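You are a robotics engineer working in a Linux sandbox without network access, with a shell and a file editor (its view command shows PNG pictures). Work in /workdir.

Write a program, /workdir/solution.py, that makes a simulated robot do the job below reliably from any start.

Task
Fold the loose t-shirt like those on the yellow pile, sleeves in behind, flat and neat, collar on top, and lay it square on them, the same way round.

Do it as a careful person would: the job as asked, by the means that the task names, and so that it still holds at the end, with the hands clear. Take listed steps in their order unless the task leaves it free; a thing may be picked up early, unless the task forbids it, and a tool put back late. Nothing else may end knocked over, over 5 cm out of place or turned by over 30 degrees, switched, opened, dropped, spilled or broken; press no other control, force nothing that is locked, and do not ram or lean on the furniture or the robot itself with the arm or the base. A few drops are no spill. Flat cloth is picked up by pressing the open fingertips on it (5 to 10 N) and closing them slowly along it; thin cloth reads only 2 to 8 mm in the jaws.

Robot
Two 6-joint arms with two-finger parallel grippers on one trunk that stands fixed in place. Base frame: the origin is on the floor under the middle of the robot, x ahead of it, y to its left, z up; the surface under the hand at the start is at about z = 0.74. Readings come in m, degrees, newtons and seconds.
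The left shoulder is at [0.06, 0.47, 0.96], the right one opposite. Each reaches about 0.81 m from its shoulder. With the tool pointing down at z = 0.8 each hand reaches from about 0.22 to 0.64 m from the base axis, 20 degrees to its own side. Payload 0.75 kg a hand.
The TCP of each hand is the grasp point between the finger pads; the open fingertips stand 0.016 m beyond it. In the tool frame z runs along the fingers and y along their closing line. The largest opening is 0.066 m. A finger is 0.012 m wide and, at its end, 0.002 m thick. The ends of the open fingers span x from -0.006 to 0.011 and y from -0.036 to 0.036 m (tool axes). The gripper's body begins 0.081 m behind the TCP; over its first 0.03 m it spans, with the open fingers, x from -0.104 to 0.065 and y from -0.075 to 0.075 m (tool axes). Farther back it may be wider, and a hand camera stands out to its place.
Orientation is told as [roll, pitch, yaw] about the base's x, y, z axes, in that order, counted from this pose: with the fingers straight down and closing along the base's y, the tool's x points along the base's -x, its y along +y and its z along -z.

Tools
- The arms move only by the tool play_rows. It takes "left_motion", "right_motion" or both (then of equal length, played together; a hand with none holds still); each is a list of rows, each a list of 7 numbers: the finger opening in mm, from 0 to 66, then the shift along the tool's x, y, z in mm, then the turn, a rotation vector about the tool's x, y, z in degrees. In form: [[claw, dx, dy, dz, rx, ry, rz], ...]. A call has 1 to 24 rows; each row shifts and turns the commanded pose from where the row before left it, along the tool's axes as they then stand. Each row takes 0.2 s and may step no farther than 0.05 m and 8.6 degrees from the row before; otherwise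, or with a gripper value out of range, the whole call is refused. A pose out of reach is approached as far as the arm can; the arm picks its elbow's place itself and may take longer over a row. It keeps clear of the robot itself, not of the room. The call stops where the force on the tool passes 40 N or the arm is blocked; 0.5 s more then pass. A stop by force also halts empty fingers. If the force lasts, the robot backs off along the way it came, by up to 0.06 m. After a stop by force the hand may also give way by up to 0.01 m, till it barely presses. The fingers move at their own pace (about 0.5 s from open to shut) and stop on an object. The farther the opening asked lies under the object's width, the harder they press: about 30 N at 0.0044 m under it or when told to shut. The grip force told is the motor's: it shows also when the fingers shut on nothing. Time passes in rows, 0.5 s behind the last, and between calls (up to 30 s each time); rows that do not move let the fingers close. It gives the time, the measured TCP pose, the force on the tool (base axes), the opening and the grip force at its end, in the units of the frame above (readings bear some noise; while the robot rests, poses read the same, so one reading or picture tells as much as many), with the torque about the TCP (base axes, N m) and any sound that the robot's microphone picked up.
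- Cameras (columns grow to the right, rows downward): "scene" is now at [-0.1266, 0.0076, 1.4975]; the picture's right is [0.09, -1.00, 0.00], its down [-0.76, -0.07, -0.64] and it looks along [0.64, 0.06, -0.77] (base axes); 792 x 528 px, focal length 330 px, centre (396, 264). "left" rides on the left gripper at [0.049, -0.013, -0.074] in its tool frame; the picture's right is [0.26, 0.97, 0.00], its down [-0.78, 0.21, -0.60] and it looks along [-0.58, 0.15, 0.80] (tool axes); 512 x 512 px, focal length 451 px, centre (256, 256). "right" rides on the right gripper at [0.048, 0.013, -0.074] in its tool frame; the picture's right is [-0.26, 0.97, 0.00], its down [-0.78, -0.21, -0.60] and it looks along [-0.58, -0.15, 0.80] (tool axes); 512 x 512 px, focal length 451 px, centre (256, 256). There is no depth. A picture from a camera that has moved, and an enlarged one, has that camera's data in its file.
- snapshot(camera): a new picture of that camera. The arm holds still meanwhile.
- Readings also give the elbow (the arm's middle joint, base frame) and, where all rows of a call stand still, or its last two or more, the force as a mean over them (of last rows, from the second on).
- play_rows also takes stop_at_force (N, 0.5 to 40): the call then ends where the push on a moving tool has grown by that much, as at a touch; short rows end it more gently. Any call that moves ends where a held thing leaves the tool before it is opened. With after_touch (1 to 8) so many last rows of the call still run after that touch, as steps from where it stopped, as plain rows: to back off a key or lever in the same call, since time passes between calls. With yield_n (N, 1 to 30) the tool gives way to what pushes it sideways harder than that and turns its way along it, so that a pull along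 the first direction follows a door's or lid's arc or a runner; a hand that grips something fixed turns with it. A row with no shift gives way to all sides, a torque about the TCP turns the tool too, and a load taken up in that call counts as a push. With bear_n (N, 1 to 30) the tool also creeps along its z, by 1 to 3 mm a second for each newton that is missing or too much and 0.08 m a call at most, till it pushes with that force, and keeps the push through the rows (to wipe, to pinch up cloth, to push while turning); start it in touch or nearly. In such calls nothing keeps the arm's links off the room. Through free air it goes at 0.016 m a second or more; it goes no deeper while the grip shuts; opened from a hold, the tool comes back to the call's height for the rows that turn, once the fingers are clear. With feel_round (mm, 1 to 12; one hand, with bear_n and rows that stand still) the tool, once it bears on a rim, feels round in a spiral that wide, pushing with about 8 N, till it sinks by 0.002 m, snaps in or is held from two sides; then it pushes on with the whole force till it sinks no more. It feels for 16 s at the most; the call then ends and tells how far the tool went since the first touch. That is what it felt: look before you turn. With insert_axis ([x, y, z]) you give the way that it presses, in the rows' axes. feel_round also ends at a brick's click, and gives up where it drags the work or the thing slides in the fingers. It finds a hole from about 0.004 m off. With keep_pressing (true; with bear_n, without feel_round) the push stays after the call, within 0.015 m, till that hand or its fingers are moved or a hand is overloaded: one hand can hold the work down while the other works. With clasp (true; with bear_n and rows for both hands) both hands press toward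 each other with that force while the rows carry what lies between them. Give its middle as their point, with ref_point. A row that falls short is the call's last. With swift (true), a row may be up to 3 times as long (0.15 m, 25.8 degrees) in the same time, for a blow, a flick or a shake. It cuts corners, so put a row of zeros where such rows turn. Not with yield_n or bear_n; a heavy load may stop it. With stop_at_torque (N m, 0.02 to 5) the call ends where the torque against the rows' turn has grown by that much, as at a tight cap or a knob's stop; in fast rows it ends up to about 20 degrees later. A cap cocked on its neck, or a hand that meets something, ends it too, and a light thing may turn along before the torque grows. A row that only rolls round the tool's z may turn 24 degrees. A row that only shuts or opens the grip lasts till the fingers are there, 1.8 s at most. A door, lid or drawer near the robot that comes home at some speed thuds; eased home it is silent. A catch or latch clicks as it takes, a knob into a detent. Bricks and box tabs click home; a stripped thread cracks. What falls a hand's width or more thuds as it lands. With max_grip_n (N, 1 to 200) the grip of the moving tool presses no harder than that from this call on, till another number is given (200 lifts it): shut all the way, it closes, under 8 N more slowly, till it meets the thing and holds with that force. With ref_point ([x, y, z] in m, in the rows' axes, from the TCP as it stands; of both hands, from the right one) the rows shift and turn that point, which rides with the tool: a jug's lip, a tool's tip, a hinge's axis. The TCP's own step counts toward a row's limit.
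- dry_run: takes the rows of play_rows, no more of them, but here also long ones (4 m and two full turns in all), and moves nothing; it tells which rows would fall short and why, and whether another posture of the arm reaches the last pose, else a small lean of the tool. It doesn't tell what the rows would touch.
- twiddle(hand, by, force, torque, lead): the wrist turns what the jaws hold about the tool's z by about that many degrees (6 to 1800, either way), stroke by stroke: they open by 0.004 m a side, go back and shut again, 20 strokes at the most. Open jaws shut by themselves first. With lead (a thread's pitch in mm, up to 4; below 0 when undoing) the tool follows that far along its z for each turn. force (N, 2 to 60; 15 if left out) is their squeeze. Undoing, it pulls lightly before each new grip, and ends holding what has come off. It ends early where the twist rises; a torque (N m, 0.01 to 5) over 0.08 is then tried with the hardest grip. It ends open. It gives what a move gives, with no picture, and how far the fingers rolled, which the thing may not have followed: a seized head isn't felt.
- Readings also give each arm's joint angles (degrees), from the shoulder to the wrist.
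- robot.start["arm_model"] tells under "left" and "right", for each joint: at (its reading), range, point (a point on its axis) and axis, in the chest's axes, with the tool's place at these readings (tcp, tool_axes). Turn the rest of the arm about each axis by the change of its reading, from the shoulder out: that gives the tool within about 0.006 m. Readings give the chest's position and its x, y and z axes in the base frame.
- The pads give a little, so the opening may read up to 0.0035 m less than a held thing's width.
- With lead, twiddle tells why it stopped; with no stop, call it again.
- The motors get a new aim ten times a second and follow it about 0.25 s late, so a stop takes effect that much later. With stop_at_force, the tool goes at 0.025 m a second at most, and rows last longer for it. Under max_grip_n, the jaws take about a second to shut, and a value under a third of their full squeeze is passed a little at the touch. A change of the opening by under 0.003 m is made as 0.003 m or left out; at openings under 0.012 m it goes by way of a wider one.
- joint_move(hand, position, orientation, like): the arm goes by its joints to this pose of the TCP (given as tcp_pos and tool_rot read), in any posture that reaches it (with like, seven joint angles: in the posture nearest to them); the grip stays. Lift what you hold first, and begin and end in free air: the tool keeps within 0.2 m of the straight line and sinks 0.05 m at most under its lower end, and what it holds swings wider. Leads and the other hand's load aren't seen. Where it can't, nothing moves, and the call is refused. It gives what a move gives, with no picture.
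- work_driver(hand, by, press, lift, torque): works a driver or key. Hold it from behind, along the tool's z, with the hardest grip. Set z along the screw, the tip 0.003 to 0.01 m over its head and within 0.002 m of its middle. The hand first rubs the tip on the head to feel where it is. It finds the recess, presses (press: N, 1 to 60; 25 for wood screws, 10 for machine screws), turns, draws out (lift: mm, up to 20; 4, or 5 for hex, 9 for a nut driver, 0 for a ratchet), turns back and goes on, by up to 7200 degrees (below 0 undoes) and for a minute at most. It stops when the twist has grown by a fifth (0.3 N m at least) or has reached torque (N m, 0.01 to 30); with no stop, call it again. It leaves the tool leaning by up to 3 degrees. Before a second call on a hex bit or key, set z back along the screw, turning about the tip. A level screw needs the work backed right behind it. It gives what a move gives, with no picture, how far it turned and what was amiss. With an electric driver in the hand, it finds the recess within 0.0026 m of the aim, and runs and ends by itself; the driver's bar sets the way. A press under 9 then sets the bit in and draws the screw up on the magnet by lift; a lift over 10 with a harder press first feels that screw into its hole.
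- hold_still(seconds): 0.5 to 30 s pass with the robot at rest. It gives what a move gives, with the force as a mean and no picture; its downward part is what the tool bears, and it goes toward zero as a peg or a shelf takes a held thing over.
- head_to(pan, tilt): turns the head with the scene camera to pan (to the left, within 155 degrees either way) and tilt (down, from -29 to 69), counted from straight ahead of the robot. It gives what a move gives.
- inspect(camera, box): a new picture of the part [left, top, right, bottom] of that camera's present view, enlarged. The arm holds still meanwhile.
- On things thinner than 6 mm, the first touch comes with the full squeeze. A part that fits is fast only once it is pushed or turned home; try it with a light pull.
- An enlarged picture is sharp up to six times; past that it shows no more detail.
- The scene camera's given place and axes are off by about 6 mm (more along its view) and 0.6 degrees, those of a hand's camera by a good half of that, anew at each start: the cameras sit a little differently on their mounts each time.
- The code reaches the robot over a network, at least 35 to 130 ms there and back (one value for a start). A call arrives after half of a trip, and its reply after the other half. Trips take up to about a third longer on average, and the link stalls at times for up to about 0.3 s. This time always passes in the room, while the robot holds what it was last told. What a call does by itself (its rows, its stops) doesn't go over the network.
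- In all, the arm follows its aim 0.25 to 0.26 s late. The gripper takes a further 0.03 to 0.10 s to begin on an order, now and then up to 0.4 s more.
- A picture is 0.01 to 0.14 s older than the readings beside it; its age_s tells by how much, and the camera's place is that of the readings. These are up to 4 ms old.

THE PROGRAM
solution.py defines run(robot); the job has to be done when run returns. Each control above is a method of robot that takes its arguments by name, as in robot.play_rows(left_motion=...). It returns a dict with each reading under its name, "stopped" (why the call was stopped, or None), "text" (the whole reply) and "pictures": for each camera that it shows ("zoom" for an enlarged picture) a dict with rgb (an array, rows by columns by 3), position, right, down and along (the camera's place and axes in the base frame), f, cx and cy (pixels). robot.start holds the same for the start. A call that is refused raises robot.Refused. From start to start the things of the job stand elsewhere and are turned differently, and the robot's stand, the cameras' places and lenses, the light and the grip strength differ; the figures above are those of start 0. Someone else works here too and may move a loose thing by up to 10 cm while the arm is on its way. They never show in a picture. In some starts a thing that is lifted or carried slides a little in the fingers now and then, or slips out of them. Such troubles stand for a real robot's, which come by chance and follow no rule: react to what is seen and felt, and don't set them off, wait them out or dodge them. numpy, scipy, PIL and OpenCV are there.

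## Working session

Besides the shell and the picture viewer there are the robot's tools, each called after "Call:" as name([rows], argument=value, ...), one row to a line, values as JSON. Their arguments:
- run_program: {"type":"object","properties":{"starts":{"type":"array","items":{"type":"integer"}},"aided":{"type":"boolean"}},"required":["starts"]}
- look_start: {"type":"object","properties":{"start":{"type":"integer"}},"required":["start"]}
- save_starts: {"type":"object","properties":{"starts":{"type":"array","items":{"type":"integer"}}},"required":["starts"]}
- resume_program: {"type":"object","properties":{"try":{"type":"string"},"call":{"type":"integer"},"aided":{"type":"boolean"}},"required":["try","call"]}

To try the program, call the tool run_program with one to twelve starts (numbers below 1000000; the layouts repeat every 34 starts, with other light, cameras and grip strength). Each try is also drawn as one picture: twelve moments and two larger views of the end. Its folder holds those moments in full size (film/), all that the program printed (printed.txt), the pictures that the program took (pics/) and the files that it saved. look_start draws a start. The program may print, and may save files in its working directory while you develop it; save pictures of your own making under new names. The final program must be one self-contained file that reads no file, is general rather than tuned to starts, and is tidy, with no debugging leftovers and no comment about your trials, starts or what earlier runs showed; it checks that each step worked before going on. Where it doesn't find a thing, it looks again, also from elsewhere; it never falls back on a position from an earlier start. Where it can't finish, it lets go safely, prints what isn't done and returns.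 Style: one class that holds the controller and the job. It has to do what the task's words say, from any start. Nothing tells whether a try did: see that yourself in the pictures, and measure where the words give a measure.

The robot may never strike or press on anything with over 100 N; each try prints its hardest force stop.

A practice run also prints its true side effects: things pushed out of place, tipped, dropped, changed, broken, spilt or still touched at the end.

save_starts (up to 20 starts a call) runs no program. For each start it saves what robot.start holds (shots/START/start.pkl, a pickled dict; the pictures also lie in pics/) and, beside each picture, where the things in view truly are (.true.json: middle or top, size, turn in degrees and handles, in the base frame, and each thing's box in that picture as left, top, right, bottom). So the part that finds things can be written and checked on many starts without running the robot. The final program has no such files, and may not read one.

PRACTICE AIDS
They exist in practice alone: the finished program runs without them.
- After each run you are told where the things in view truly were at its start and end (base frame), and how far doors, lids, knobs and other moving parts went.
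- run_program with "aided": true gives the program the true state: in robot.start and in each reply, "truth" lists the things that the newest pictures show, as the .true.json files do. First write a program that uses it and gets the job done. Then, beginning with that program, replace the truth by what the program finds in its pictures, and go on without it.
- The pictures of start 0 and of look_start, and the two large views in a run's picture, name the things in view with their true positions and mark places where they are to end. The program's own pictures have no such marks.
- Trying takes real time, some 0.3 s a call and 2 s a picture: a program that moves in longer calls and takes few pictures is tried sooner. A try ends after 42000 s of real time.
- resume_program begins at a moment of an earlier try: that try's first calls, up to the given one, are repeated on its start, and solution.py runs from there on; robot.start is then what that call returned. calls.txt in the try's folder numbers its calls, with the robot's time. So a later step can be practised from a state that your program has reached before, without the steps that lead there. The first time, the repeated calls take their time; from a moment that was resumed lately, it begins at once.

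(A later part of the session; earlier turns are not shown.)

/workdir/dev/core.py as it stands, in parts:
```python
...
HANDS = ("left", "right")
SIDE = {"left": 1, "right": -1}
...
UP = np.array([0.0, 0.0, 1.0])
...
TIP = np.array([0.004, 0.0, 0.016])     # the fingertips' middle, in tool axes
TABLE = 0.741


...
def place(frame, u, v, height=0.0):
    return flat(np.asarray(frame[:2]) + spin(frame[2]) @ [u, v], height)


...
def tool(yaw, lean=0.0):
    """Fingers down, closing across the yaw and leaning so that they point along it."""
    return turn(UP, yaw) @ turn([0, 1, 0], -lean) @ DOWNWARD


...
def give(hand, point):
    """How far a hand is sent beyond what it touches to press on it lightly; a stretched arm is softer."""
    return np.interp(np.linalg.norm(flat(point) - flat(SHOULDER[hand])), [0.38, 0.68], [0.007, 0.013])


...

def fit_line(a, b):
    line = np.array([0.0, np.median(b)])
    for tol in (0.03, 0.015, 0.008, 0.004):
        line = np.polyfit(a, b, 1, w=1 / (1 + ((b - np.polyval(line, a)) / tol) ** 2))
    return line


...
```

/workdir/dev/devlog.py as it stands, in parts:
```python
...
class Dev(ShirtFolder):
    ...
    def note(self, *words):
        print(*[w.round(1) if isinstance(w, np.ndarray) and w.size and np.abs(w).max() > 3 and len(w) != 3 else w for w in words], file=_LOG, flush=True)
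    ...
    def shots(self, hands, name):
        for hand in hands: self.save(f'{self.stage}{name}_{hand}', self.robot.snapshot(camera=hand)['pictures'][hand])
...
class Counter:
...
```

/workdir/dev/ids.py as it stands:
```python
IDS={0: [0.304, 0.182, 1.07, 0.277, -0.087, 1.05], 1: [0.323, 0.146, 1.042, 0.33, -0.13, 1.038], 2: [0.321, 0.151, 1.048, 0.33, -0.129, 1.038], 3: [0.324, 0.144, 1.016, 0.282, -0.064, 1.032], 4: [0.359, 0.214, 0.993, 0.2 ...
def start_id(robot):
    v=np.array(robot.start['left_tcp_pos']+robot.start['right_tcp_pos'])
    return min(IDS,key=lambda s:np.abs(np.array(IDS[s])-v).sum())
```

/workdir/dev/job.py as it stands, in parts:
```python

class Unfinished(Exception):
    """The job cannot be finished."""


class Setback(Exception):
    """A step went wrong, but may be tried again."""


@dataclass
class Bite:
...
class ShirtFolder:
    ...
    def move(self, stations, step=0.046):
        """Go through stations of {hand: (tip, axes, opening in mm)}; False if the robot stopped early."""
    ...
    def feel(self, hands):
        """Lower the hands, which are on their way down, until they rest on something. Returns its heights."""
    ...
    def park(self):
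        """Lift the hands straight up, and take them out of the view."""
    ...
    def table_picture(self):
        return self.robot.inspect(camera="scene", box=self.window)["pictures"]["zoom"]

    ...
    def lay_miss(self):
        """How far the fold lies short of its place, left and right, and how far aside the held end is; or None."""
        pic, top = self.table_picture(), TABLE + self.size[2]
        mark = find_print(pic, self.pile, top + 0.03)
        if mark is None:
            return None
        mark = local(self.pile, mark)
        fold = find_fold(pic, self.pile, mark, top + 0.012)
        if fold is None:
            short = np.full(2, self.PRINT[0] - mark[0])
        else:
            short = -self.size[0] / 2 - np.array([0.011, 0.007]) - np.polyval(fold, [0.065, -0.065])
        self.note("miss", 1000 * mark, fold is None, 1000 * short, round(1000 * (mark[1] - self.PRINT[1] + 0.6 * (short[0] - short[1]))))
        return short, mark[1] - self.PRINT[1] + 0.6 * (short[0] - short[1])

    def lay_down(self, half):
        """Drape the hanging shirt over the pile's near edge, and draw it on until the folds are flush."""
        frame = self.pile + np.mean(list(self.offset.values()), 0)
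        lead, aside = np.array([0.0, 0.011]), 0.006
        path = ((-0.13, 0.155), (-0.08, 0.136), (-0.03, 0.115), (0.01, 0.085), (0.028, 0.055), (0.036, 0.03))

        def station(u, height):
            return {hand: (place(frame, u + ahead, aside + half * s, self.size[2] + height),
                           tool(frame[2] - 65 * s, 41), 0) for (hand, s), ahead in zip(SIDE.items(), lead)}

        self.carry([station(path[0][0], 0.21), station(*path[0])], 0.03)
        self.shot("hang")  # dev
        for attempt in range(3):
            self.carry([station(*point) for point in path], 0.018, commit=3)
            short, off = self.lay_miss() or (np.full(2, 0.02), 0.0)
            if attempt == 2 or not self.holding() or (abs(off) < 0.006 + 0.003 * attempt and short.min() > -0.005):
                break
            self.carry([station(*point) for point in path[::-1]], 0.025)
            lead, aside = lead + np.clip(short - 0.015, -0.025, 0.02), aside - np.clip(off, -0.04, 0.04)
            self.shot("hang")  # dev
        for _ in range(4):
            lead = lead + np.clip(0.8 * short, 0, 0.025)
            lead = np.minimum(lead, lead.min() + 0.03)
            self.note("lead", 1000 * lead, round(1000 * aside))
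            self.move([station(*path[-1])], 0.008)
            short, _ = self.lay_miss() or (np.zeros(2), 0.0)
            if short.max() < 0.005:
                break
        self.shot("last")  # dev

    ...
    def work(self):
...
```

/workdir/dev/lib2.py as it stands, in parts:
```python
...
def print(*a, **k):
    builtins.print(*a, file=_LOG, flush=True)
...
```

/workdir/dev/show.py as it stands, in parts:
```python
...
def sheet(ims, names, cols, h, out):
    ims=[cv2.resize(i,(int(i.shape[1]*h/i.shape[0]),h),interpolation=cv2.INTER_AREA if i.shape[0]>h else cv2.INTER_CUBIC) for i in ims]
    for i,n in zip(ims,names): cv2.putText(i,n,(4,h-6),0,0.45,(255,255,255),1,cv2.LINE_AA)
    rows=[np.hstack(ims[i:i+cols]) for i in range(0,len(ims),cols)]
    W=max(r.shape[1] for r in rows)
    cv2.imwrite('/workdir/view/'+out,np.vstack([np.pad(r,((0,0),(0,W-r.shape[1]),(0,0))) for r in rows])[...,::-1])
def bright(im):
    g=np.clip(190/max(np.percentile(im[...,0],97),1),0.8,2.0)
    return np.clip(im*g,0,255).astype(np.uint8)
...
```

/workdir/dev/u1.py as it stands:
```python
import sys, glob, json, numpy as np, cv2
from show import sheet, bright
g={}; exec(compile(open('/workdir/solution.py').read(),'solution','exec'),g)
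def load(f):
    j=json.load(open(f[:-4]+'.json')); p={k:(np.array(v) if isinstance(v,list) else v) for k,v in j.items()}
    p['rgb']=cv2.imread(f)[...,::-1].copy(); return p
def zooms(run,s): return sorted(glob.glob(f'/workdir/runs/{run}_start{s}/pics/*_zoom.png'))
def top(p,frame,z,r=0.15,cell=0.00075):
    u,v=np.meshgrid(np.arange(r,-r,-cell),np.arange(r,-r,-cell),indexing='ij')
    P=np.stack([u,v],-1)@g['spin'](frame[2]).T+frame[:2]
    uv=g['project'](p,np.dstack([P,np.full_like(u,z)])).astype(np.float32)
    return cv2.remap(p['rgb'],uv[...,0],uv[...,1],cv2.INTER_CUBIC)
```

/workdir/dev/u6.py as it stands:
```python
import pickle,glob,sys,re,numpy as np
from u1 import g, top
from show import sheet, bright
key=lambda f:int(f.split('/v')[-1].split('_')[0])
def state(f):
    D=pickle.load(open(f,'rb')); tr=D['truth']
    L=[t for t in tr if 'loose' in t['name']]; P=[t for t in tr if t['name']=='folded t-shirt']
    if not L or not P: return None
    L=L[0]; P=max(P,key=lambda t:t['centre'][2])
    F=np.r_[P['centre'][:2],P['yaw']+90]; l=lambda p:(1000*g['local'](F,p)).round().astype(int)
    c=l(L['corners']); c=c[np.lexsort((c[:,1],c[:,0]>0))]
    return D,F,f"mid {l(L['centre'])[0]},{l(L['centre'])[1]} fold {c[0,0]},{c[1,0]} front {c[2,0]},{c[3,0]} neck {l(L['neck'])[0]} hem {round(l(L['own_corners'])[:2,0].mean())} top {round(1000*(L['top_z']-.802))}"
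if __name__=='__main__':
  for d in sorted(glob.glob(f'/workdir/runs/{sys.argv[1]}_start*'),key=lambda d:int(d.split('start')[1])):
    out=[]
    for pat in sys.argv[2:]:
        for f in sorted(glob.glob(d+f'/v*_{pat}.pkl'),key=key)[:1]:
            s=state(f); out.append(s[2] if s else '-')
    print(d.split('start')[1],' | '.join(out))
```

```bash
cd /workdir/dev; python3 - <<'E'
s=open('job.py').read(); c=open('core.py').read()
def rep(t,a,b):
    assert t.count(a)==1,a
    return t.replace(a,b)
s=rep(s,'np.array([0.011, 0.007]) - np.polyval','np.array([0.003, -0.001]) - np.polyval')
s=rep(s,'np.array([0.0, 0.011]), 0.006','np.array([0.008, 0.019]), 0.006')
exc='''

class Unfinished(Exception):
    """The job cannot be finished."""


class Setback(Exception):
    """A step went wrong, but may be tried again."""
'''
s=rep(s,exc,'')
c=rep(c,'TABLE = 0.741\n','TABLE = 0.741\n'+exc)
c=rep(c,'''def fit_line(a, b):
''','''def fit_line(a, b):
    if len(a) < 5 or np.ptp(a) == 0:
        raise Setback("the shirt has no straight edge where it should")
''')
open('job.py','w').write(s); open('core.py','w').write(c)
E
cat > e21.py <<'E'
class Dev2(Dev):
    def smooth(self, held):
        def pose(hand, u, v, height):
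            tip, axes, _ = held[hand]
            return place((*tip[:2], self.pile[2]), u, v * SIDE[hand], height), axes, 24
        def show(name, low=False):
            self.stage = 'S'; self.park(); self.table_picture(name)
            if low:
                yaw = self.pile[2] + 90
                self.move([{'right': (place(self.pile, 0, -0.17, h), tool(yaw, 48), 66)} for h in (0.2, 0.125)])
                self.shots(['right'], name + 'low')
                self.move([{'right': (place(self.pile, 0, -0.17, 0.2), tool(yaw, 48), 24)}])
            self.move([{hand: (tip + 0.09 * UP, axes, 24) for hand, (tip, axes, _) in held.items()}])
        def strokes(rises):
            self.move([{hand: pose(hand, -0.107, -0.025, top[hand] + 0.06) for hand in HANDS}])
            for rise, (hand, other) in product(rises, permutations(HANDS)):
                press = -give(other, held[other][0])
                steps = ((0, 0.06, 0.06), (0, 0.035, 0.006), (0, 0.02, press), (0.08, rise, press), (1, rise, press),
                         (1.1, 0.03, press), (1.1, 0.06, 0.06))
                self.move([{hand: pose(hand, 0.097 * share - 0.037, 0.046 * share - 0.021, top[hand] + up),
                            other: pose(other, -0.107, -0.068, top[other] + hold)} for share, up, hold in steps], 0.02)
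        def drag(hands, u, v, by, press=0.7, over=0.0):
            st = lambda s, up, p=0: {h: pose(h, u + s * by, v, top[h] + up - p * give(h, held[h][0])) for h in hands}
            self.move([st(0, 0.06), st(0, 0.02 + over), st(0, 0.006), st(0, 0, press), st(0, 0, press)], 0.02)
            if by: self.move([st(s, 0, press) for s in (0.25, 0.5, 0.75, 1, 1, 1)], 0.02)
            self.move([st(1, 0.02), st(1, 0.06)])
        show('0')
        self.move([{hand: pose(hand, -0.107, -0.025, self.size[2] + up) for hand in HANDS} for up in (0.06, 0.02, 0.008)])
        top = self.feel(HANDS); self.note('felt', top)
        self.move([{hand: pose(hand, -0.107, -0.025, top[hand] + 0.06) for hand in HANDS}])
        if self.variant == 0:
            strokes((0.008, 0.005)); show('1', True)
            drag(HANDS, -0.01, -0.02, 0.022); show('2')
            drag(HANDS, -0.148, -0.02, 0, 1.3, 0.01); show('3', True)
        elif self.variant == 1:
            drag(HANDS, -0.03, -0.025, 0.022, 0.4); show('1')
            strokes((0.008,)); show('2', True)
            strokes((0.005,)); show('3')
            drag(HANDS, -0.148, -0.025, 0.012, 1.0, 0.01); show('4', True)
        else:
            strokes((0.008,)); show('1', True)
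            drag(['left'], -0.035, -0.075, 0.018, 0.5); show('2')
            drag(HANDS, -0.135, -0.025, -0.014, 1.0, 0.01); show('3', True)
    def put_pile_back(self): pass
def run(robot):
    sid = start_id(robot); job = Dev2(Counter(robot))
    job.variant = 0 if sid in (4, 0, 8, 15) else 1 if sid in (17, 3, 9, 1) else 2
    job.note('start', sid, job.variant)
    try: job.work()
    except Exception: job.note(traceback.format_exc())
E
cat core.py job.py devlog.py ids.py e21.py > ../solution.py
for v in 0 3 6; do python3 fake3.py $v 2>&1 | uniq | grep -v "table\|platform 5\|platform 6\|push\|close\|  pile" | tail -8 | cut -c1-200; head -1 /tmp/fk/log.txt; done
```

```text
  drawn [  0.397   0.175 -12.633]
Not done: the shirt is not folded and on its pile, as it has not come to lie square there.
0 time 269.2 calls 194 [  0.397   0.175 -12.633]
SETBACK the fingers get no hold of the cloth
start 0 0
  drawn [  0.399   0.182 -14.11 ]
Not done: the shirt is not folded and on its pile, as it has not come to lie square there.
3 time 269.0 calls 192 [  0.399   0.182 -14.11 ]
SETBACK the fingers get no hold of the cloth
start 3 1
  platform 20 0.184 {'left': array([0.259, 0.14 , 0.777]), 'right': array([ 0.365, -0.18 ,  0.777])}
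  platform 22 0.181 {'left': array([0.256, 0.144, 0.751]), 'right': array([ 0.361, -0.184,  0.75 ])}
  platform 25 0.181 {'left': array([0.256, 0.144, 0.744]), 'right': array([ 0.361, -0.184,  0.743])}
  drawn [  0.4     0.199 -13.812]
  lean 171 58 {'left': array([0.553, 0.286, 0.827]), 'right': array([0.36 , 0.197, 0.826])}
Not done: the shirt is not folded and on its pile, as it has not come to lie square there.
6 time 266.0 calls 198 [  0.4     0.199 -13.812]
SETBACK the fingers get no hold of the cloth
start 6 2
```

Call:
run_program(starts=[4,51,52,68,71,74,76,77,78,83,69,70], aided=true)

```text
start 4: the program ran to its end; ended at 277 s after 183 calls; force stops 0; side effects: kid pile was pushed out of place; picture: runs/021_start4/film.png
truly, at the start (base frame, m): loose t-shirt middle [0.479, 0.049, 0.742], its own corners (two of the hem, then the upper outer ends) [[0.263, -0.138, 0.742], [0.234, 0.194, 0.742], [0.572, 0.31, 0.743], [0.616, -0.193, 0.743]], the middle of its top edge [0.681, 0.066, 0.742], 100% lying open; folded t-shirt middle [0.431, 0.459, 0.792], turned -110.0 degrees; folded t-shirt middle [0.431, 0.45, 0.771], turned -108.0 degrees; folded t-shirt middle [0.438, 0.456, 0.75], turned -111.0 degrees
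truly, at the end (base frame, m): loose t-shirt middle [0.38, 0.184, 0.814], its own corners (two of the hem, then the upper outer ends) [[0.483, 0.211, 0.816], [0.482, 0.141, 0.819], [0.392, 0.222, 0.82], [0.389, 0.132, 0.812]], the middle of its top edge [0.472, 0.166, 0.817], 27% lying open; watch strap box middle [0.328, -0.442, 0.748], turned -86.0 degrees; earphone box middle [0.428, -0.442, 0.748], turned -95.0 degrees; kraft mailer left inner wall middle [0.343, -0.587, 0.741], turned to 0.0 degrees (shut 90.0, open 0.0); folded t-shirt middle [0.395, 0.179, 0.792], turned -99.0 degrees; folded t-shirt middle [0.397, 0.166, 0.771], turned -98.0 degrees; kraft mailer left wall top middle [0.343, -0.618, 0.741], turned to 0.0 degrees (shut 90.0, open 0.0)
truly, parts that move: kraft mailer left inner wall turns from 90 (shut) to 0 (open) degrees: 0 at the start, 0 to 0 on the way, 0 at the end; kraft mailer left wall top turns from 90 (shut) to 0 (open) degrees: 0 at the start, 0 to 0 on the way, 0 at the end

start 51: the program ran to its end; ended at 289 s after 176 calls; force stops 0; side effects: kid pile was pushed out of place; picture: runs/021_start51/film.png
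truly, at the start (base frame, m): loose t-shirt middle [0.479, 0.049, 0.742], its own corners (two of the hem, then the upper outer ends) [[0.263, -0.138, 0.742], [0.234, 0.194, 0.742], [0.572, 0.31, 0.743], [0.616, -0.193, 0.743]], the middle of its top edge [0.681, 0.066, 0.742], 100% lying open; folded t-shirt middle [0.386, 0.476, 0.792], turned -89.0 degrees; folded t-shirt middle [0.393, 0.47, 0.771], turned -88.0 degrees; folded t-shirt middle [0.395, 0.475, 0.75], turned -91.0 degrees
truly, at the end (base frame, m): loose t-shirt middle [0.392, 0.183, 0.813], its own corners (two of the hem, then the upper outer ends) [[0.486, 0.19, 0.814], [0.488, 0.129, 0.812], [0.409, 0.223, 0.815], [0.399, 0.132, 0.812]], the middle of its top edge [0.499, 0.17, 0.809], 27% lying open; watch strap box middle [0.328, -0.442, 0.748], turned -86.0 degrees; earphone box middle [0.428, -0.442, 0.748], turned -95.0 degrees; folded t-shirt middle [0.4, 0.182, 0.792], turned -98.0 degrees; kraft mailer left inner wall middle [0.343, -0.587, 0.741], turned to 0.0 degrees (shut 90.0, open 0.0); folded t-shirt middle [0.402, 0.17, 0.771], turned -97.0 degrees; kraft mailer left wall top middle [0.343, -0.618, 0.741], turned to 0.0 degrees (shut 90.0, open 0.0)
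truly, parts that move: kraft mailer left inner wall turns from 90 (shut) to 0 (open) degrees: 0 at the start, 0 to 0 on the way, 0 at the end; kraft mailer left wall top turns from 90 (shut) to 0 (open) degrees: 0 at the start, 0 to 0 on the way, 0 at the end; kraft mailer left outer wall turns from 90 (shut) to 0 (open) degrees: -0 at the start, -0 to -0 on the way, -0 at the end

start 52: the program ran to its end; ended at 284 s after 181 calls; force stops 0; side effects: kid pile was pushed out of place; picture: runs/021_start52/film.png
truly, at the start (base frame, m): loose t-shirt middle [0.479, 0.049, 0.742], its own corners (two of the hem, then the upper outer ends) [[0.263, -0.138, 0.742], [0.234, 0.194, 0.742], [0.572, 0.31, 0.743], [0.616, -0.193, 0.743]], the middle of its top edge [0.681, 0.066, 0.742], 100% lying open; folded t-shirt middle [0.411, 0.448, 0.792], turned -107.0 degrees; folded t-shirt middle [0.411, 0.437, 0.771], turned -106.0 degrees; folded t-shirt middle [0.418, 0.444, 0.75], turned -108.0 degrees
truly, at the end (base frame, m): loose t-shirt middle [0.408, 0.183, 0.812], its own corners (two of the hem, then the upper outer ends) [[0.51, 0.187, 0.812], [0.497, 0.122, 0.812], [0.419, 0.221, 0.815], [0.448, 0.133, 0.811]], the middle of its top edge [0.509, 0.158, 0.81], 27% lying open; watch strap box middle [0.328, -0.442, 0.748], turned -86.0 degrees; earphone box middle [0.428, -0.442, 0.748], turned -95.0 degrees; kraft mailer left inner wall middle [0.343, -0.587, 0.741], turned to 0.0 degrees (shut 90.0, open 0.0); folded t-shirt middle [0.417, 0.173, 0.792], turned -100.0 degrees; kraft mailer left wall top middle [0.343, -0.618, 0.741], turned to 0.0 degrees (shut 90.0, open 0.0); folded t-shirt middle [0.418, 0.158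, 0.771], turned -99.0 degrees
truly, parts that move: kraft mailer left inner wall turns from 90 (shut) to 0 (open) degrees: 0 at the start, 0 to 0 on the way, 0 at the end; kraft mailer left wall top turns from 90 (shut) to 0 (open) degrees: 0 at the start, 0 to 0 on the way, 0 at the end; kraft mailer left outer wall turns from 90 (shut) to 0 (open) degrees: -0 at the start, -0 to -0 on the way, -0 at the end

start 68: the program ran to its end; ended at 261 s after 177 calls; force stops 0; side effects: kid pile was pushed out of place; picture: runs/021_start68/film.png
truly, at the start (base frame, m): loose t-shirt middle [0.479, 0.049, 0.742], its own corners (two of the hem, then the upper outer ends) [[0.263, -0.137, 0.742], [0.234, 0.194, 0.742], [0.572, 0.31, 0.743], [0.616, -0.193, 0.743]], the middle of its top edge [0.681, 0.066, 0.742], 100% lying open; folded t-shirt middle [0.483, 0.467, 0.792], turned -77.0 degrees; folded t-shirt middle [0.49, 0.465, 0.771], turned -76.0 degrees; folded t-shirt middle [0.494, 0.473, 0.75], turned -78.0 degrees; watch strap box middle [0.328, -0.442, 0.748], turned -86.0 degrees
truly, at the end (base frame, m): loose t-shirt middle [0.399, 0.178, 0.813], its own corners (two of the hem, then the upper outer ends) [[0.484, 0.197, 0.817], [0.485, 0.107, 0.814], [0.416, 0.21, 0.815], [0.419, 0.124, 0.816]], the middle of its top edge [0.499, 0.156, 0.81], 27% lying open; watch strap box middle [0.328, -0.442, 0.748], turned -86.0 degrees; earphone box middle [0.428, -0.442, 0.748], turned -95.0 degrees; folded t-shirt middle [0.41, 0.178, 0.792], turned -101.0 degrees; kraft mailer left inner wall middle [0.343, -0.587, 0.741], turned to 0.0 degrees (shut 90.0, open 0.0); folded t-shirt middle [0.411, 0.163, 0.771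], turned -100.0 degrees; kraft mailer left wall top middle [0.343, -0.618, 0.741], turned to 0.0 degrees (shut 90.0, open 0.0)
truly, parts that move: kraft mailer left inner wall turns from 90 (shut) to 0 (open) degrees: 0 at the start, 0 to 0 on the way, 0 at the end; kraft mailer left wall top turns from 90 (shut) to 0 (open) degrees: 0 at the start, 0 to 0 on the way, 0 at the end; kraft mailer left outer wall turns from 90 (shut) to 0 (open) degrees: -0 at the start, -0 to -0 on the way, -0 at the end

start 71: the program ran to its end; ended at 265 s after 178 calls; force stops 0; side effects: kid pile was pushed out of place; picture: runs/021_start71/film.png
truly, at the start (base frame, m): loose t-shirt middle [0.479, 0.049, 0.742], its own corners (two of the hem, then the upper outer ends) [[0.263, -0.138, 0.742], [0.234, 0.194, 0.742], [0.572, 0.31, 0.743], [0.616, -0.193, 0.743]], the middle of its top edge [0.681, 0.066, 0.742], 100% lying open; folded t-shirt middle [0.472, 0.479, 0.792], turned -103.0 degrees; folded t-shirt middle [0.473, 0.466, 0.771], turned -102.0 degrees; folded t-shirt middle [0.48, 0.472, 0.75], turned -105.0 degrees; watch strap box middle [0.328, -0.442, 0.748], turned -86.0 degrees; earphone box middle [0.428, -0.442, 0.748], turned -95.0 degrees
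truly, at the end (base frame, m): loose t-shirt middle [0.375, 0.174, 0.813], its own corners (two of the hem, then the upper outer ends) [[0.476, 0.183, 0.812], [0.469, 0.133, 0.812], [0.402, 0.212, 0.815], [0.398, 0.111, 0.812]], the middle of its top edge [0.476, 0.153, 0.81], 26% lying open; watch strap box middle [0.328, -0.442, 0.748], turned -86.0 degrees; earphone box middle [0.428, -0.442, 0.748], turned -95.0 degrees; kraft mailer left inner wall middle [0.343, -0.587, 0.741], turned to 0.0 degrees (shut 90.0, open 0.0); folded t-shirt middle [0.389, 0.171, 0.792], turned -97.0 degrees; folded t-shirt middle [0.391, 0.16, 0.771], turned -96.0 degrees; kraft mailer left wall top middle [0.343, -0.618, 0.741], turned to 0.0 degrees (shut 90.0, open 0.0)
truly, parts that move: kraft mailer left inner wall turns from 90 (shut) to 0 (open) degrees: 0 at the start, 0 to 0 on the way, 0 at the end; kraft mailer left wall top turns from 90 (shut) to 0 (open) degrees: 0 at the start, 0 to 0 on the way, 0 at the end

start 74: the program ran to its end; ended at 267 s after 177 calls; force stops 0; side effects: kid pile was pushed out of place; picture: runs/021_start74/film.png
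truly, at the start (base frame, m): loose t-shirt middle [0.479, 0.049, 0.742], its own corners (two of the hem, then the upper outer ends) [[0.263, -0.137, 0.742], [0.234, 0.194, 0.742], [0.572, 0.31, 0.743], [0.616, -0.193, 0.743]], the middle of its top edge [0.681, 0.066, 0.742], 100% lying open; folded t-shirt middle [0.506, 0.451, 0.792], turned -89.0 degrees; watch strap box middle [0.328, -0.442, 0.748], turned -86.0 degrees; folded t-shirt middle [0.513, 0.446, 0.771], turned -88.0 degrees; earphone box middle [0.428, -0.442, 0.748], turned -95.0 degrees
truly, at the end (base frame, m): loose t-shirt middle [0.405, 0.176, 0.814], its own corners (two of the hem, then the upper outer ends) [[0.507, 0.19, 0.812], [0.489, 0.128, 0.817], [0.426, 0.214, 0.816], [0.431, 0.12, 0.817]], the middle of its top edge [0.509, 0.164, 0.81], 27% lying open; watch strap box middle [0.328, -0.442, 0.748], turned -86.0 degrees; earphone box middle [0.428, -0.442, 0.748], turned -95.0 degrees; kraft mailer left inner wall middle [0.343, -0.587, 0.741], turned to 0.0 degrees (shut 90.0, open 0.0); folded t-shirt middle [0.417, 0.175, 0.792], turned -98.0 degrees; folded t-shirt middle [0.42, 0.163, 0.771], turned -96.0 degrees; kraft mailer left wall top middle [0.343, -0.618, 0.741], turned to 0.0 degrees (shut 90.0, open 0.0)
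truly, parts that move: kraft mailer left inner wall turns from 90 (shut) to 0 (open) degrees: 0 at the start, 0 to 0 on the way, 0 at the end; kraft mailer left wall top turns from 90 (shut) to 0 (open) degrees: 0 at the start, 0 to 0 on the way, 0 at the end; kraft mailer left outer wall turns from 90 (shut) to 0 (open) degrees: -0 at the start, -0 to -0 on the way, -0 at the end

start 76: the program ran to its end; ended at 297 s after 189 calls; force stops 0; side effects: kid pile was pushed out of place; picture: runs/021_start76/film.png
truly, at the start (base frame, m): loose t-shirt middle [0.479, 0.049, 0.742], its own corners (two of the hem, then the upper outer ends) [[0.263, -0.138, 0.742], [0.234, 0.194, 0.742], [0.572, 0.31, 0.743], [0.616, -0.193, 0.743]], the middle of its top edge [0.681, 0.066, 0.742], 100% lying open; folded t-shirt middle [0.478, 0.448, 0.792], turned -75.0 degrees; folded t-shirt middle [0.484, 0.445, 0.771], turned -74.0 degrees; folded t-shirt middle [0.488, 0.455, 0.75], turned -77.0 degrees
truly, at the end (base frame, m): loose t-shirt middle [0.408, 0.193, 0.813], its own corners (two of the hem, then the upper outer ends) [[0.5, 0.198, 0.811], [0.49, 0.136, 0.814], [0.436, 0.153, 0.811], [0.431, 0.149, 0.809]], the middle of its top edge [0.509, 0.17, 0.81], 28% lying open; watch strap box middle [0.328, -0.442, 0.748], turned -86.0 degrees; earphone box middle [0.428, -0.442, 0.748], turned -95.0 degrees; folded t-shirt middle [0.412, 0.184, 0.792], turned -100.0 degrees; kraft mailer left inner wall middle [0.343, -0.587, 0.741], turned to 0.0 degrees (shut 90.0, open 0.0); folded t-shirt middle [0.413, 0.171, 0.771], turned -98.0 degrees; kraft mailer left wall top middle [0.343, -0.618, 0.741], turned to 0.0 degrees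 (shut 90.0, open 0.0); folded t-shirt middle [0.42, 0.176, 0.75], turned -101.0 degrees
truly, parts that move: kraft mailer left inner wall turns from 90 (shut) to 0 (open) degrees: 0 at the start, 0 to 0 on the way, 0 at the end; kraft mailer left wall top turns from 90 (shut) to 0 (open) degrees: 0 at the start, 0 to 0 on the way, 0 at the end; kraft mailer left outer wall turns from 90 (shut) to 0 (open) degrees: -0 at the start, -0 to -0 on the way, -0 at the end

start 77: the program ran to its end; ended at 275 s after 171 calls; force stops 0; side effects: kid pile was pushed out of place; picture: runs/021_start77/film.png
truly, at the start (base frame, m): loose t-shirt middle [0.479, 0.049, 0.742], its own corners (two of the hem, then the upper outer ends) [[0.263, -0.138, 0.742], [0.234, 0.194, 0.742], [0.572, 0.31, 0.743], [0.616, -0.193, 0.743]], the middle of its top edge [0.681, 0.066, 0.742], 100% lying open; folded t-shirt middle [0.433, 0.446, 0.792], turned -80.0 degrees; folded t-shirt middle [0.44, 0.445, 0.771], turned -79.0 degrees; folded t-shirt middle [0.444, 0.452, 0.75], turned -81.0 degrees; watch strap box middle [0.328, -0.442, 0.748], turned -86.0 degrees; earphone box middle [0.428, -0.442, 0.748], turned -95.0 degrees
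truly, at the end (base frame, m): loose t-shirt middle [0.398, 0.188, 0.814], its own corners (two of the hem, then the upper outer ends) [[0.495, 0.186, 0.812], [0.491, 0.147, 0.813], [0.441, 0.239, 0.816], [0.419, 0.122, 0.811]], the middle of its top edge [0.498, 0.163, 0.813], 24% lying open; watch strap box middle [0.328, -0.442, 0.748], turned -86.0 degrees; earphone box middle [0.428, -0.442, 0.748], turned -95.0 degrees; kraft mailer left inner wall middle [0.343, -0.587, 0.741], turned to 0.0 degrees (shut 90.0, open 0.0); folded t-shirt middle [0.411, 0.179, 0.792], turned -98.0 degrees; kraft mailer left wall top middle [0.343, -0.618, 0.741], turned to 0.0 degrees (shut 90.0, open 0.0); folded t-shirt middle [0.413, 0.166, 0.771], turned -97.0 degrees
truly, parts that move: kraft mailer left inner wall turns from 90 (shut) to 0 (open) degrees: 0 at the start, 0 to 0 on the way, 0 at the end; kraft mailer left wall top turns from 90 (shut) to 0 (open) degrees: 0 at the start, 0 to 0 on the way, 0 at the end

start 78: the program ran to its end; ended at 278 s after 193 calls; force stops 0; side effects: kid pile was pushed out of place; picture: runs/021_start78/film.png
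truly, at the start (base frame, m): loose t-shirt middle [0.479, 0.049, 0.742], its own corners (two of the hem, then the upper outer ends) [[0.263, -0.138, 0.742], [0.234, 0.194, 0.742], [0.572, 0.31, 0.743], [0.616, -0.193, 0.743]], the middle of its top edge [0.681, 0.066, 0.742], 100% lying open; folded t-shirt middle [0.405, 0.447, 0.792], turned -65.0 degrees; folded t-shirt middle [0.411, 0.438, 0.771], turned -64.0 degrees; watch strap box middle [0.328, -0.442, 0.748], turned -86.0 degrees; folded t-shirt middle [0.413, 0.447, 0.75], turned -67.0 degrees
truly, at the end (base frame, m): loose t-shirt middle [0.408, 0.189, 0.813], its own corners (two of the hem, then the upper outer ends) [[0.505, 0.188, 0.811], [0.496, 0.138, 0.812], [0.454, 0.223, 0.819], [0.408, 0.159, 0.807]], the middle of its top edge [0.513, 0.175, 0.811], 27% lying open; watch strap box middle [0.328, -0.442, 0.748], turned -86.0 degrees; earphone box middle [0.428, -0.442, 0.748], turned -95.0 degrees; folded t-shirt middle [0.415, 0.189, 0.792], turned -100.0 degrees; kraft mailer left inner wall middle [0.343, -0.587, 0.741], turned to 0.0 degrees (shut 90.0, open 0.0); folded t-shirt middle [0.417, 0.175, 0.771], turned -99.0 degrees; kraft mailer left wall top middle [0.343, -0.618, 0.741], turned to 0.0 degrees (shut 90.0, open 0.0)
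truly, parts that move: kraft mailer left inner wall turns from 90 (shut) to 0 (open) degrees: 0 at the start, 0 to 0 on the way, 0 at the end; kraft mailer left wall top turns from 90 (shut) to 0 (open) degrees: 0 at the start, 0 to 0 on the way, 0 at the end; kraft mailer left outer wall turns from 90 (shut) to 0 (open) degrees: -0 at the start, -0 to -0 on the way, -0 at the end

start 83: the program ran to its end; ended at 293 s after 176 calls; force stops 0; side effects: kid pile was pushed out of place; picture: runs/021_start83/film.png
truly, at the start (base frame, m): loose t-shirt middle [0.479, 0.049, 0.742], its own corners (two of the hem, then the upper outer ends) [[0.263, -0.138, 0.742], [0.234, 0.194, 0.742], [0.572, 0.31, 0.743], [0.616, -0.193, 0.743]], the middle of its top edge [0.681, 0.066, 0.742], 100% lying open; folded t-shirt middle [0.396, 0.439, 0.792], turned -75.0 degrees; folded t-shirt middle [0.402, 0.436, 0.771], turned -74.0 degrees; folded t-shirt middle [0.406, 0.445, 0.75], turned -76.0 degrees; watch strap box middle [0.328, -0.442, 0.748], turned -86.0 degrees; earphone box middle [0.428, -0.442, 0.748], turned -95.0 degrees
truly, at the end (base frame, m): loose t-shirt middle [0.389, 0.169, 0.814], its own corners (two of the hem, then the upper outer ends) [[0.493, 0.155, 0.811], [0.482, 0.118, 0.812], [0.405, 0.219, 0.816], [0.413, 0.104, 0.812]], the middle of its top edge [0.479, 0.14, 0.809], 26% lying open; watch strap box middle [0.328, -0.442, 0.748], turned -86.0 degrees; earphone box middle [0.428, -0.442, 0.748], turned -95.0 degrees; kraft mailer left inner wall middle [0.343, -0.587, 0.741], turned to 0.0 degrees (shut 90.0, open 0.0); folded t-shirt middle [0.404, 0.179, 0.792], turned -98.0 degrees; folded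 t-shirt middle [0.406, 0.166, 0.771], turned -97.0 degrees
truly, parts that move: kraft mailer left inner wall turns from 90 (shut) to 0 (open) degrees: 0 at the start, 0 to 0 on the way, 0 at the end; kraft mailer left wall top turns from 90 (shut) to 0 (open) degrees: 0 at the start, 0 to 0 on the way, 0 at the end; kraft mailer left outer wall turns from 90 (shut) to 0 (open) degrees: -0 at the start, -0 to -0 on the way, -0 at the end

start 69: the program ran to its end; ended at 253 s after 171 calls; force stops 0; side effects: kid pile was pushed out of place; picture: runs/021_start69/film.png
truly, at the start (base frame, m): loose t-shirt middle [0.479, 0.049, 0.742], its own corners (two of the hem, then the upper outer ends) [[0.263, -0.137, 0.742], [0.234, 0.194, 0.742], [0.572, 0.31, 0.743], [0.616, -0.193, 0.743]], the middle of its top edge [0.681, 0.066, 0.742], 100% lying open; folded t-shirt middle [0.481, 0.433, 0.792], turned -86.0 degrees; folded t-shirt middle [0.487, 0.43, 0.771], turned -85.0 degrees; folded t-shirt middle [0.493, 0.435, 0.75], turned -88.0 degrees; watch strap box middle [0.328, -0.442, 0.748], turned -86.0 degrees; earphone box middle [0.428, -0.442, 0.748], turned -95.0 degrees
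truly, at the end (base frame, m): loose t-shirt middle [0.385, 0.196, 0.813], its own corners (two of the hem, then the upper outer ends) [[0.481, 0.21, 0.819], [0.481, 0.129, 0.811], [0.41, 0.237, 0.816], [0.409, 0.142, 0.811]], the middle of its top edge [0.488, 0.184, 0.81], 28% lying open; watch strap box middle [0.328, -0.442, 0.748], turned -86.0 degrees; earphone box middle [0.428, -0.442, 0.748], turned -95.0 degrees; folded t-shirt middle [0.392, 0.202, 0.792], turned -99.0 degrees; folded t-shirt middle [0.394, 0.189, 0.771], turned -98.0 degrees; kraft mailer left inner wall middle [0.343, -0.587, 0.741], turned to 0.0 degrees (shut 90.0, open 0.0); folded t-shirt middle [0.4, 0.193, 0.75], turned -100.0 degrees
truly, parts that move: kraft mailer left inner wall turns from 90 (shut) to 0 (open) degrees: 0 at the start, 0 to 0 on the way, 0 at the end; kraft mailer left wall top turns from 90 (shut) to 0 (open) degrees: 0 at the start, 0 to 0 on the way, 0 at the end

start 70: the program ran to its end; ended at 241 s after 173 calls; force stops 0; side effects: kid pile was pushed out of place; picture: runs/021_start70/film.png
truly, at the start (base frame, m): loose t-shirt middle [0.479, 0.049, 0.742], its own corners (two of the hem, then the upper outer ends) [[0.263, -0.138, 0.742], [0.234, 0.194, 0.742], [0.572, 0.31, 0.743], [0.616, -0.193, 0.743]], the middle of its top edge [0.681, 0.066, 0.742], 100% lying open; folded t-shirt middle [0.478, 0.44, 0.792], turned -89.0 degrees; folded t-shirt middle [0.485, 0.434, 0.771], turned -88.0 degrees; folded t-shirt middle [0.487, 0.438, 0.75], turned -91.0 degrees
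truly, at the end (base frame, m): loose t-shirt middle [0.401, 0.177, 0.813], its own corners (two of the hem, then the upper outer ends) [[0.508, 0.185, 0.812], [0.499, 0.14, 0.812], [0.427, 0.219, 0.816], [0.429, 0.125, 0.811]], the middle of its top edge [0.5, 0.166, 0.809], 27% lying open; watch strap box middle [0.328, -0.442, 0.748], turned -86.0 degrees; earphone box middle [0.428, -0.442, 0.748], turned -95.0 degrees; kraft mailer left inner wall middle [0.343, -0.587, 0.741], turned to 0.0 degrees (shut 90.0, open 0.0); folded t-shirt middle [0.412, 0.173, 0.792], turned -98.0 degrees; folded t-shirt middle [0.415, 0.161, 0.771], turned -97.0 degrees; kraft mailer left wall top middle [0.343, -0.618, 0.741], turned to 0.0 degrees (shut 90.0, open 0.0)
truly, parts that move: kraft mailer left inner wall turns from 90 (shut) to 0 (open) degrees: 0 at the start, 0 to 0 on the way, 0 at the end; kraft mailer left wall top turns from 90 (shut) to 0 (open) degrees: 0 at the start, 0 to 0 on the way, 0 at the end; kraft mailer left outer wall turns from 90 (shut) to 0 (open) degrees: -0 at the start, -0 to -0 on the way, -0 at the end
```

```bash
cd /workdir/dev; cp solution20.py ../solution.py; cat > u7.py <<'E'
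from u6 import *
for d in sorted(glob.glob('/workdir/runs/021_start*'),key=lambda d:open(d+'/log.txt').readline().split()[-1]):
    log=open(d+'/log.txt').read()
    print(d.split('start')[1],log.split('\n')[0],re.findall('SETBACK.*|Traceback',log),open(d+'/printed.txt').read().strip(), len(glob.glob(d+'/*pinched*')))
    for f in sorted(glob.glob(d+'/v*_S[0-9].pkl'),key=key):
        s=state(f); print('   ',f[-6:-4],s[2] if s else '-', s and (1000*s[1][:2]).round())
E
python3 u7.py
```

```text
51 start 15 0 []  8
    S0 mid -10,0 fold -101,-101 front 93,95 neck 96 hem 88 top 39 [394. 184.]
    S1 mid -10,0 fold -102,-101 front 93,98 neck 97 hem 88 top 33 [394. 184.]
    S2 mid -8,0 fold -100,-99 front 94,98 neck 101 hem 90 top 33 [400. 182.]
    S3 mid -8,0 fold -100,-103 front 95,98 neck 100 hem 90 top 32 [400. 182.]
76 start 15 0 []  8
    S0 mid -5,9 fold -104,-101 front 98,103 neck 100 hem 84 top 39 [405. 185.]
    S1 mid -6,8 fold -109,-102 front 94,102 neck 94 hem 83 top 33 [406. 185.]
    S2 mid -5,8 fold -107,-100 front 97,102 neck 98 hem 84 top 33 [412. 184.]
    S3 mid -6,8 fold -108,-101 front 96,102 neck 98 hem 84 top 33 [412. 184.]
52 start 15 0 []  8
    S0 mid -12,8 fold -115,-106 front 87,96 neck 92 hem 88 top 37 [410. 174.]
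    S1 mid -12,8 fold -116,-105 front 89,95 neck 91 hem 88 top 28 [410. 174.]
    S2 mid -11,8 fold -116,-101 front 88,96 neck 94 hem 88 top 28 [417. 173.]
    S3 mid -11,8 fold -117,-102 front 87,96 neck 93 hem 88 top 28 [417. 173.]
4 start 4 0 []  8
    S0 mid -19,6 fold -109,-103 front 90,77 neck 71 hem 75 top 42 [393. 179.]
    S1 mid -20,3 fold -105,-108 front 106,78 neck 72 hem 82 top 37 [393. 179.]
    S2 mid -16,3 fold -103,-102 front 107,84 neck 78 hem 87 top 37 [395. 179.]
    S3 mid -16,3 fold -104,-102 front 107,84 neck 78 hem 87 top 37 [395. 179.]
69 start 16 2 []  8
    S0 mid -7,-5 fold -98,-108 front 100,94 neck 96 hem 90 top 36 [396. 200.]
    S1 mid -6,-6 fold -97,-103 front 103,96 neck 98 hem 92 top 31 [396. 200.]
    S2 mid -4,-7 fold -96,-101 front 104,98 neck 100 hem 93 top 32 [396. 200.]
    S3 mid -6,-7 fold -97,-104 front 105,97 neck 98 hem 93 top 31 [392. 202.]
74 start 11 2 []  8
    S0 mid -9,0 fold -100,-104 front 82,92 neck 96 hem 82 top 35 [417. 175.]
    S1 mid -11,-2 fold -100,-105 front 84,92 neck 95 hem 82 top 31 [418. 175.]
    S2 mid -10,-1 fold -101,-105 front 85,92 neck 97 hem 82 top 32 [418. 175.]
    S3 mid -12,-1 fold -103,-106 front 82,93 neck 93 hem 82 top 33 [417. 175.]
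78 start 5 2 ['SETBACK the cloth slips out of the fingers']  10
    S0 mid -4,0 fold -101,-102 front 94,92 neck 101 hem 90 top 36 [415. 189.]
    S1 mid -5,-1 fold -102,-101 front 95,88 neck 101 hem 90 top 30 [415. 189.]
    S2 mid -3,-2 fold -101,-98 front 95,89 neck 103 hem 90 top 31 [415. 189.]
    S3 mid -7,-1 fold -105,-100 front 94,102 neck 99 hem 89 top 29 [415. 189.]
68 start 10 2 []  8
    S0 mid -7,-1 fold -105,-98 front 77,101 neck 97 hem 78 top 37 [410. 178.]
    S1 mid -7,-1 fold -107,-97 front 86,102 neck 98 hem 79 top 34 [410. 178.]
    S2 mid -7,-1 fold -107,-97 front 87,102 neck 99 hem 80 top 34 [410. 178.]
    S3 mid -11,-2 fold -108,-98 front 71,101 neck 92 hem 78 top 34 [410. 178.]
70 start 14 2 []  8
    S0 mid -9,2 fold -101,-108 front 99,100 neck 91 hem 92 top 39 [413. 173.]
    S1 mid -9,2 fold -102,-107 front 98,100 neck 91 hem 92 top 32 [413. 173.]
    S2 mid -8,2 fold -102,-106 front 98,100 neck 91 hem 92 top 30 [413. 173.]
    S3 mid -11,2 fold -104,-111 front 98,100 neck 88 hem 92 top 33 [412. 173.]
71 start 13 2 []  8
    S0 mid -12,2 fold -102,-108 front 80,94 neck 93 hem 84 top 37 [387. 171.]
    S1 mid -12,1 fold -103,-106 front 81,95 neck 92 hem 85 top 31 [387. 171.]
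    S2 mid -10,2 fold -102,-102 front 84,95 neck 95 hem 86 top 34 [390. 170.]
    S3 mid -14,1 fold -103,-111 front 85,94 neck 89 hem 84 top 30 [389. 171.]
77 start 6 2 []  8
    S0 mid -12,8 fold -105,-103 front 79,97 neck 91 hem 84 top 37 [411. 178.]
    S1 mid -13,7 fold -108,-103 front 76,98 neck 90 hem 83 top 36 [411. 178.]
    S2 mid -11,8 fold -105,-103 front 77,97 neck 92 hem 83 top 38 [412. 178.]
    S3 mid -14,7 fold -111,-104 front 77,97 neck 88 hem 83 top 36 [411. 179.]
83 start 13 2 []  8
    S0 mid -10,-12 fold -106,-94 front 83,113 neck 83 hem 88 top 47 [404. 179.]
    S1 mid -10,-12 fold -107,-94 front 82,113 neck 84 hem 89 top 37 [404. 179.]
    S2 mid -10,-11 fold -105,-92 front 81,114 neck 86 hem 89 top 36 [404. 179.]
    S3 mid -13,-12 fold -113,-96 front 81,113 neck 80 hem 88 top 37 [404. 179.]
```

```bash
cd /workdir/dev; cat > u8.py <<'E'
from u6 import *
ims=[];names=[]
for d in sorted(glob.glob('/workdir/runs/021_start*'),key=lambda d:open(d+'/log.txt').readline().split()[-1]):
    for t in ('S0','S1'):
        D,F,_=state(glob.glob(d+f'/v*_{t}.pkl')[0]); ims.append(bright(top(D['pic'],F,0.816,0.14,0.001))); names.append(d.split('start')[1]+' '+t)
sheet(ims,names,6,270,'a.png')
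E
python3 u8.py
```

```text
(no output)
```

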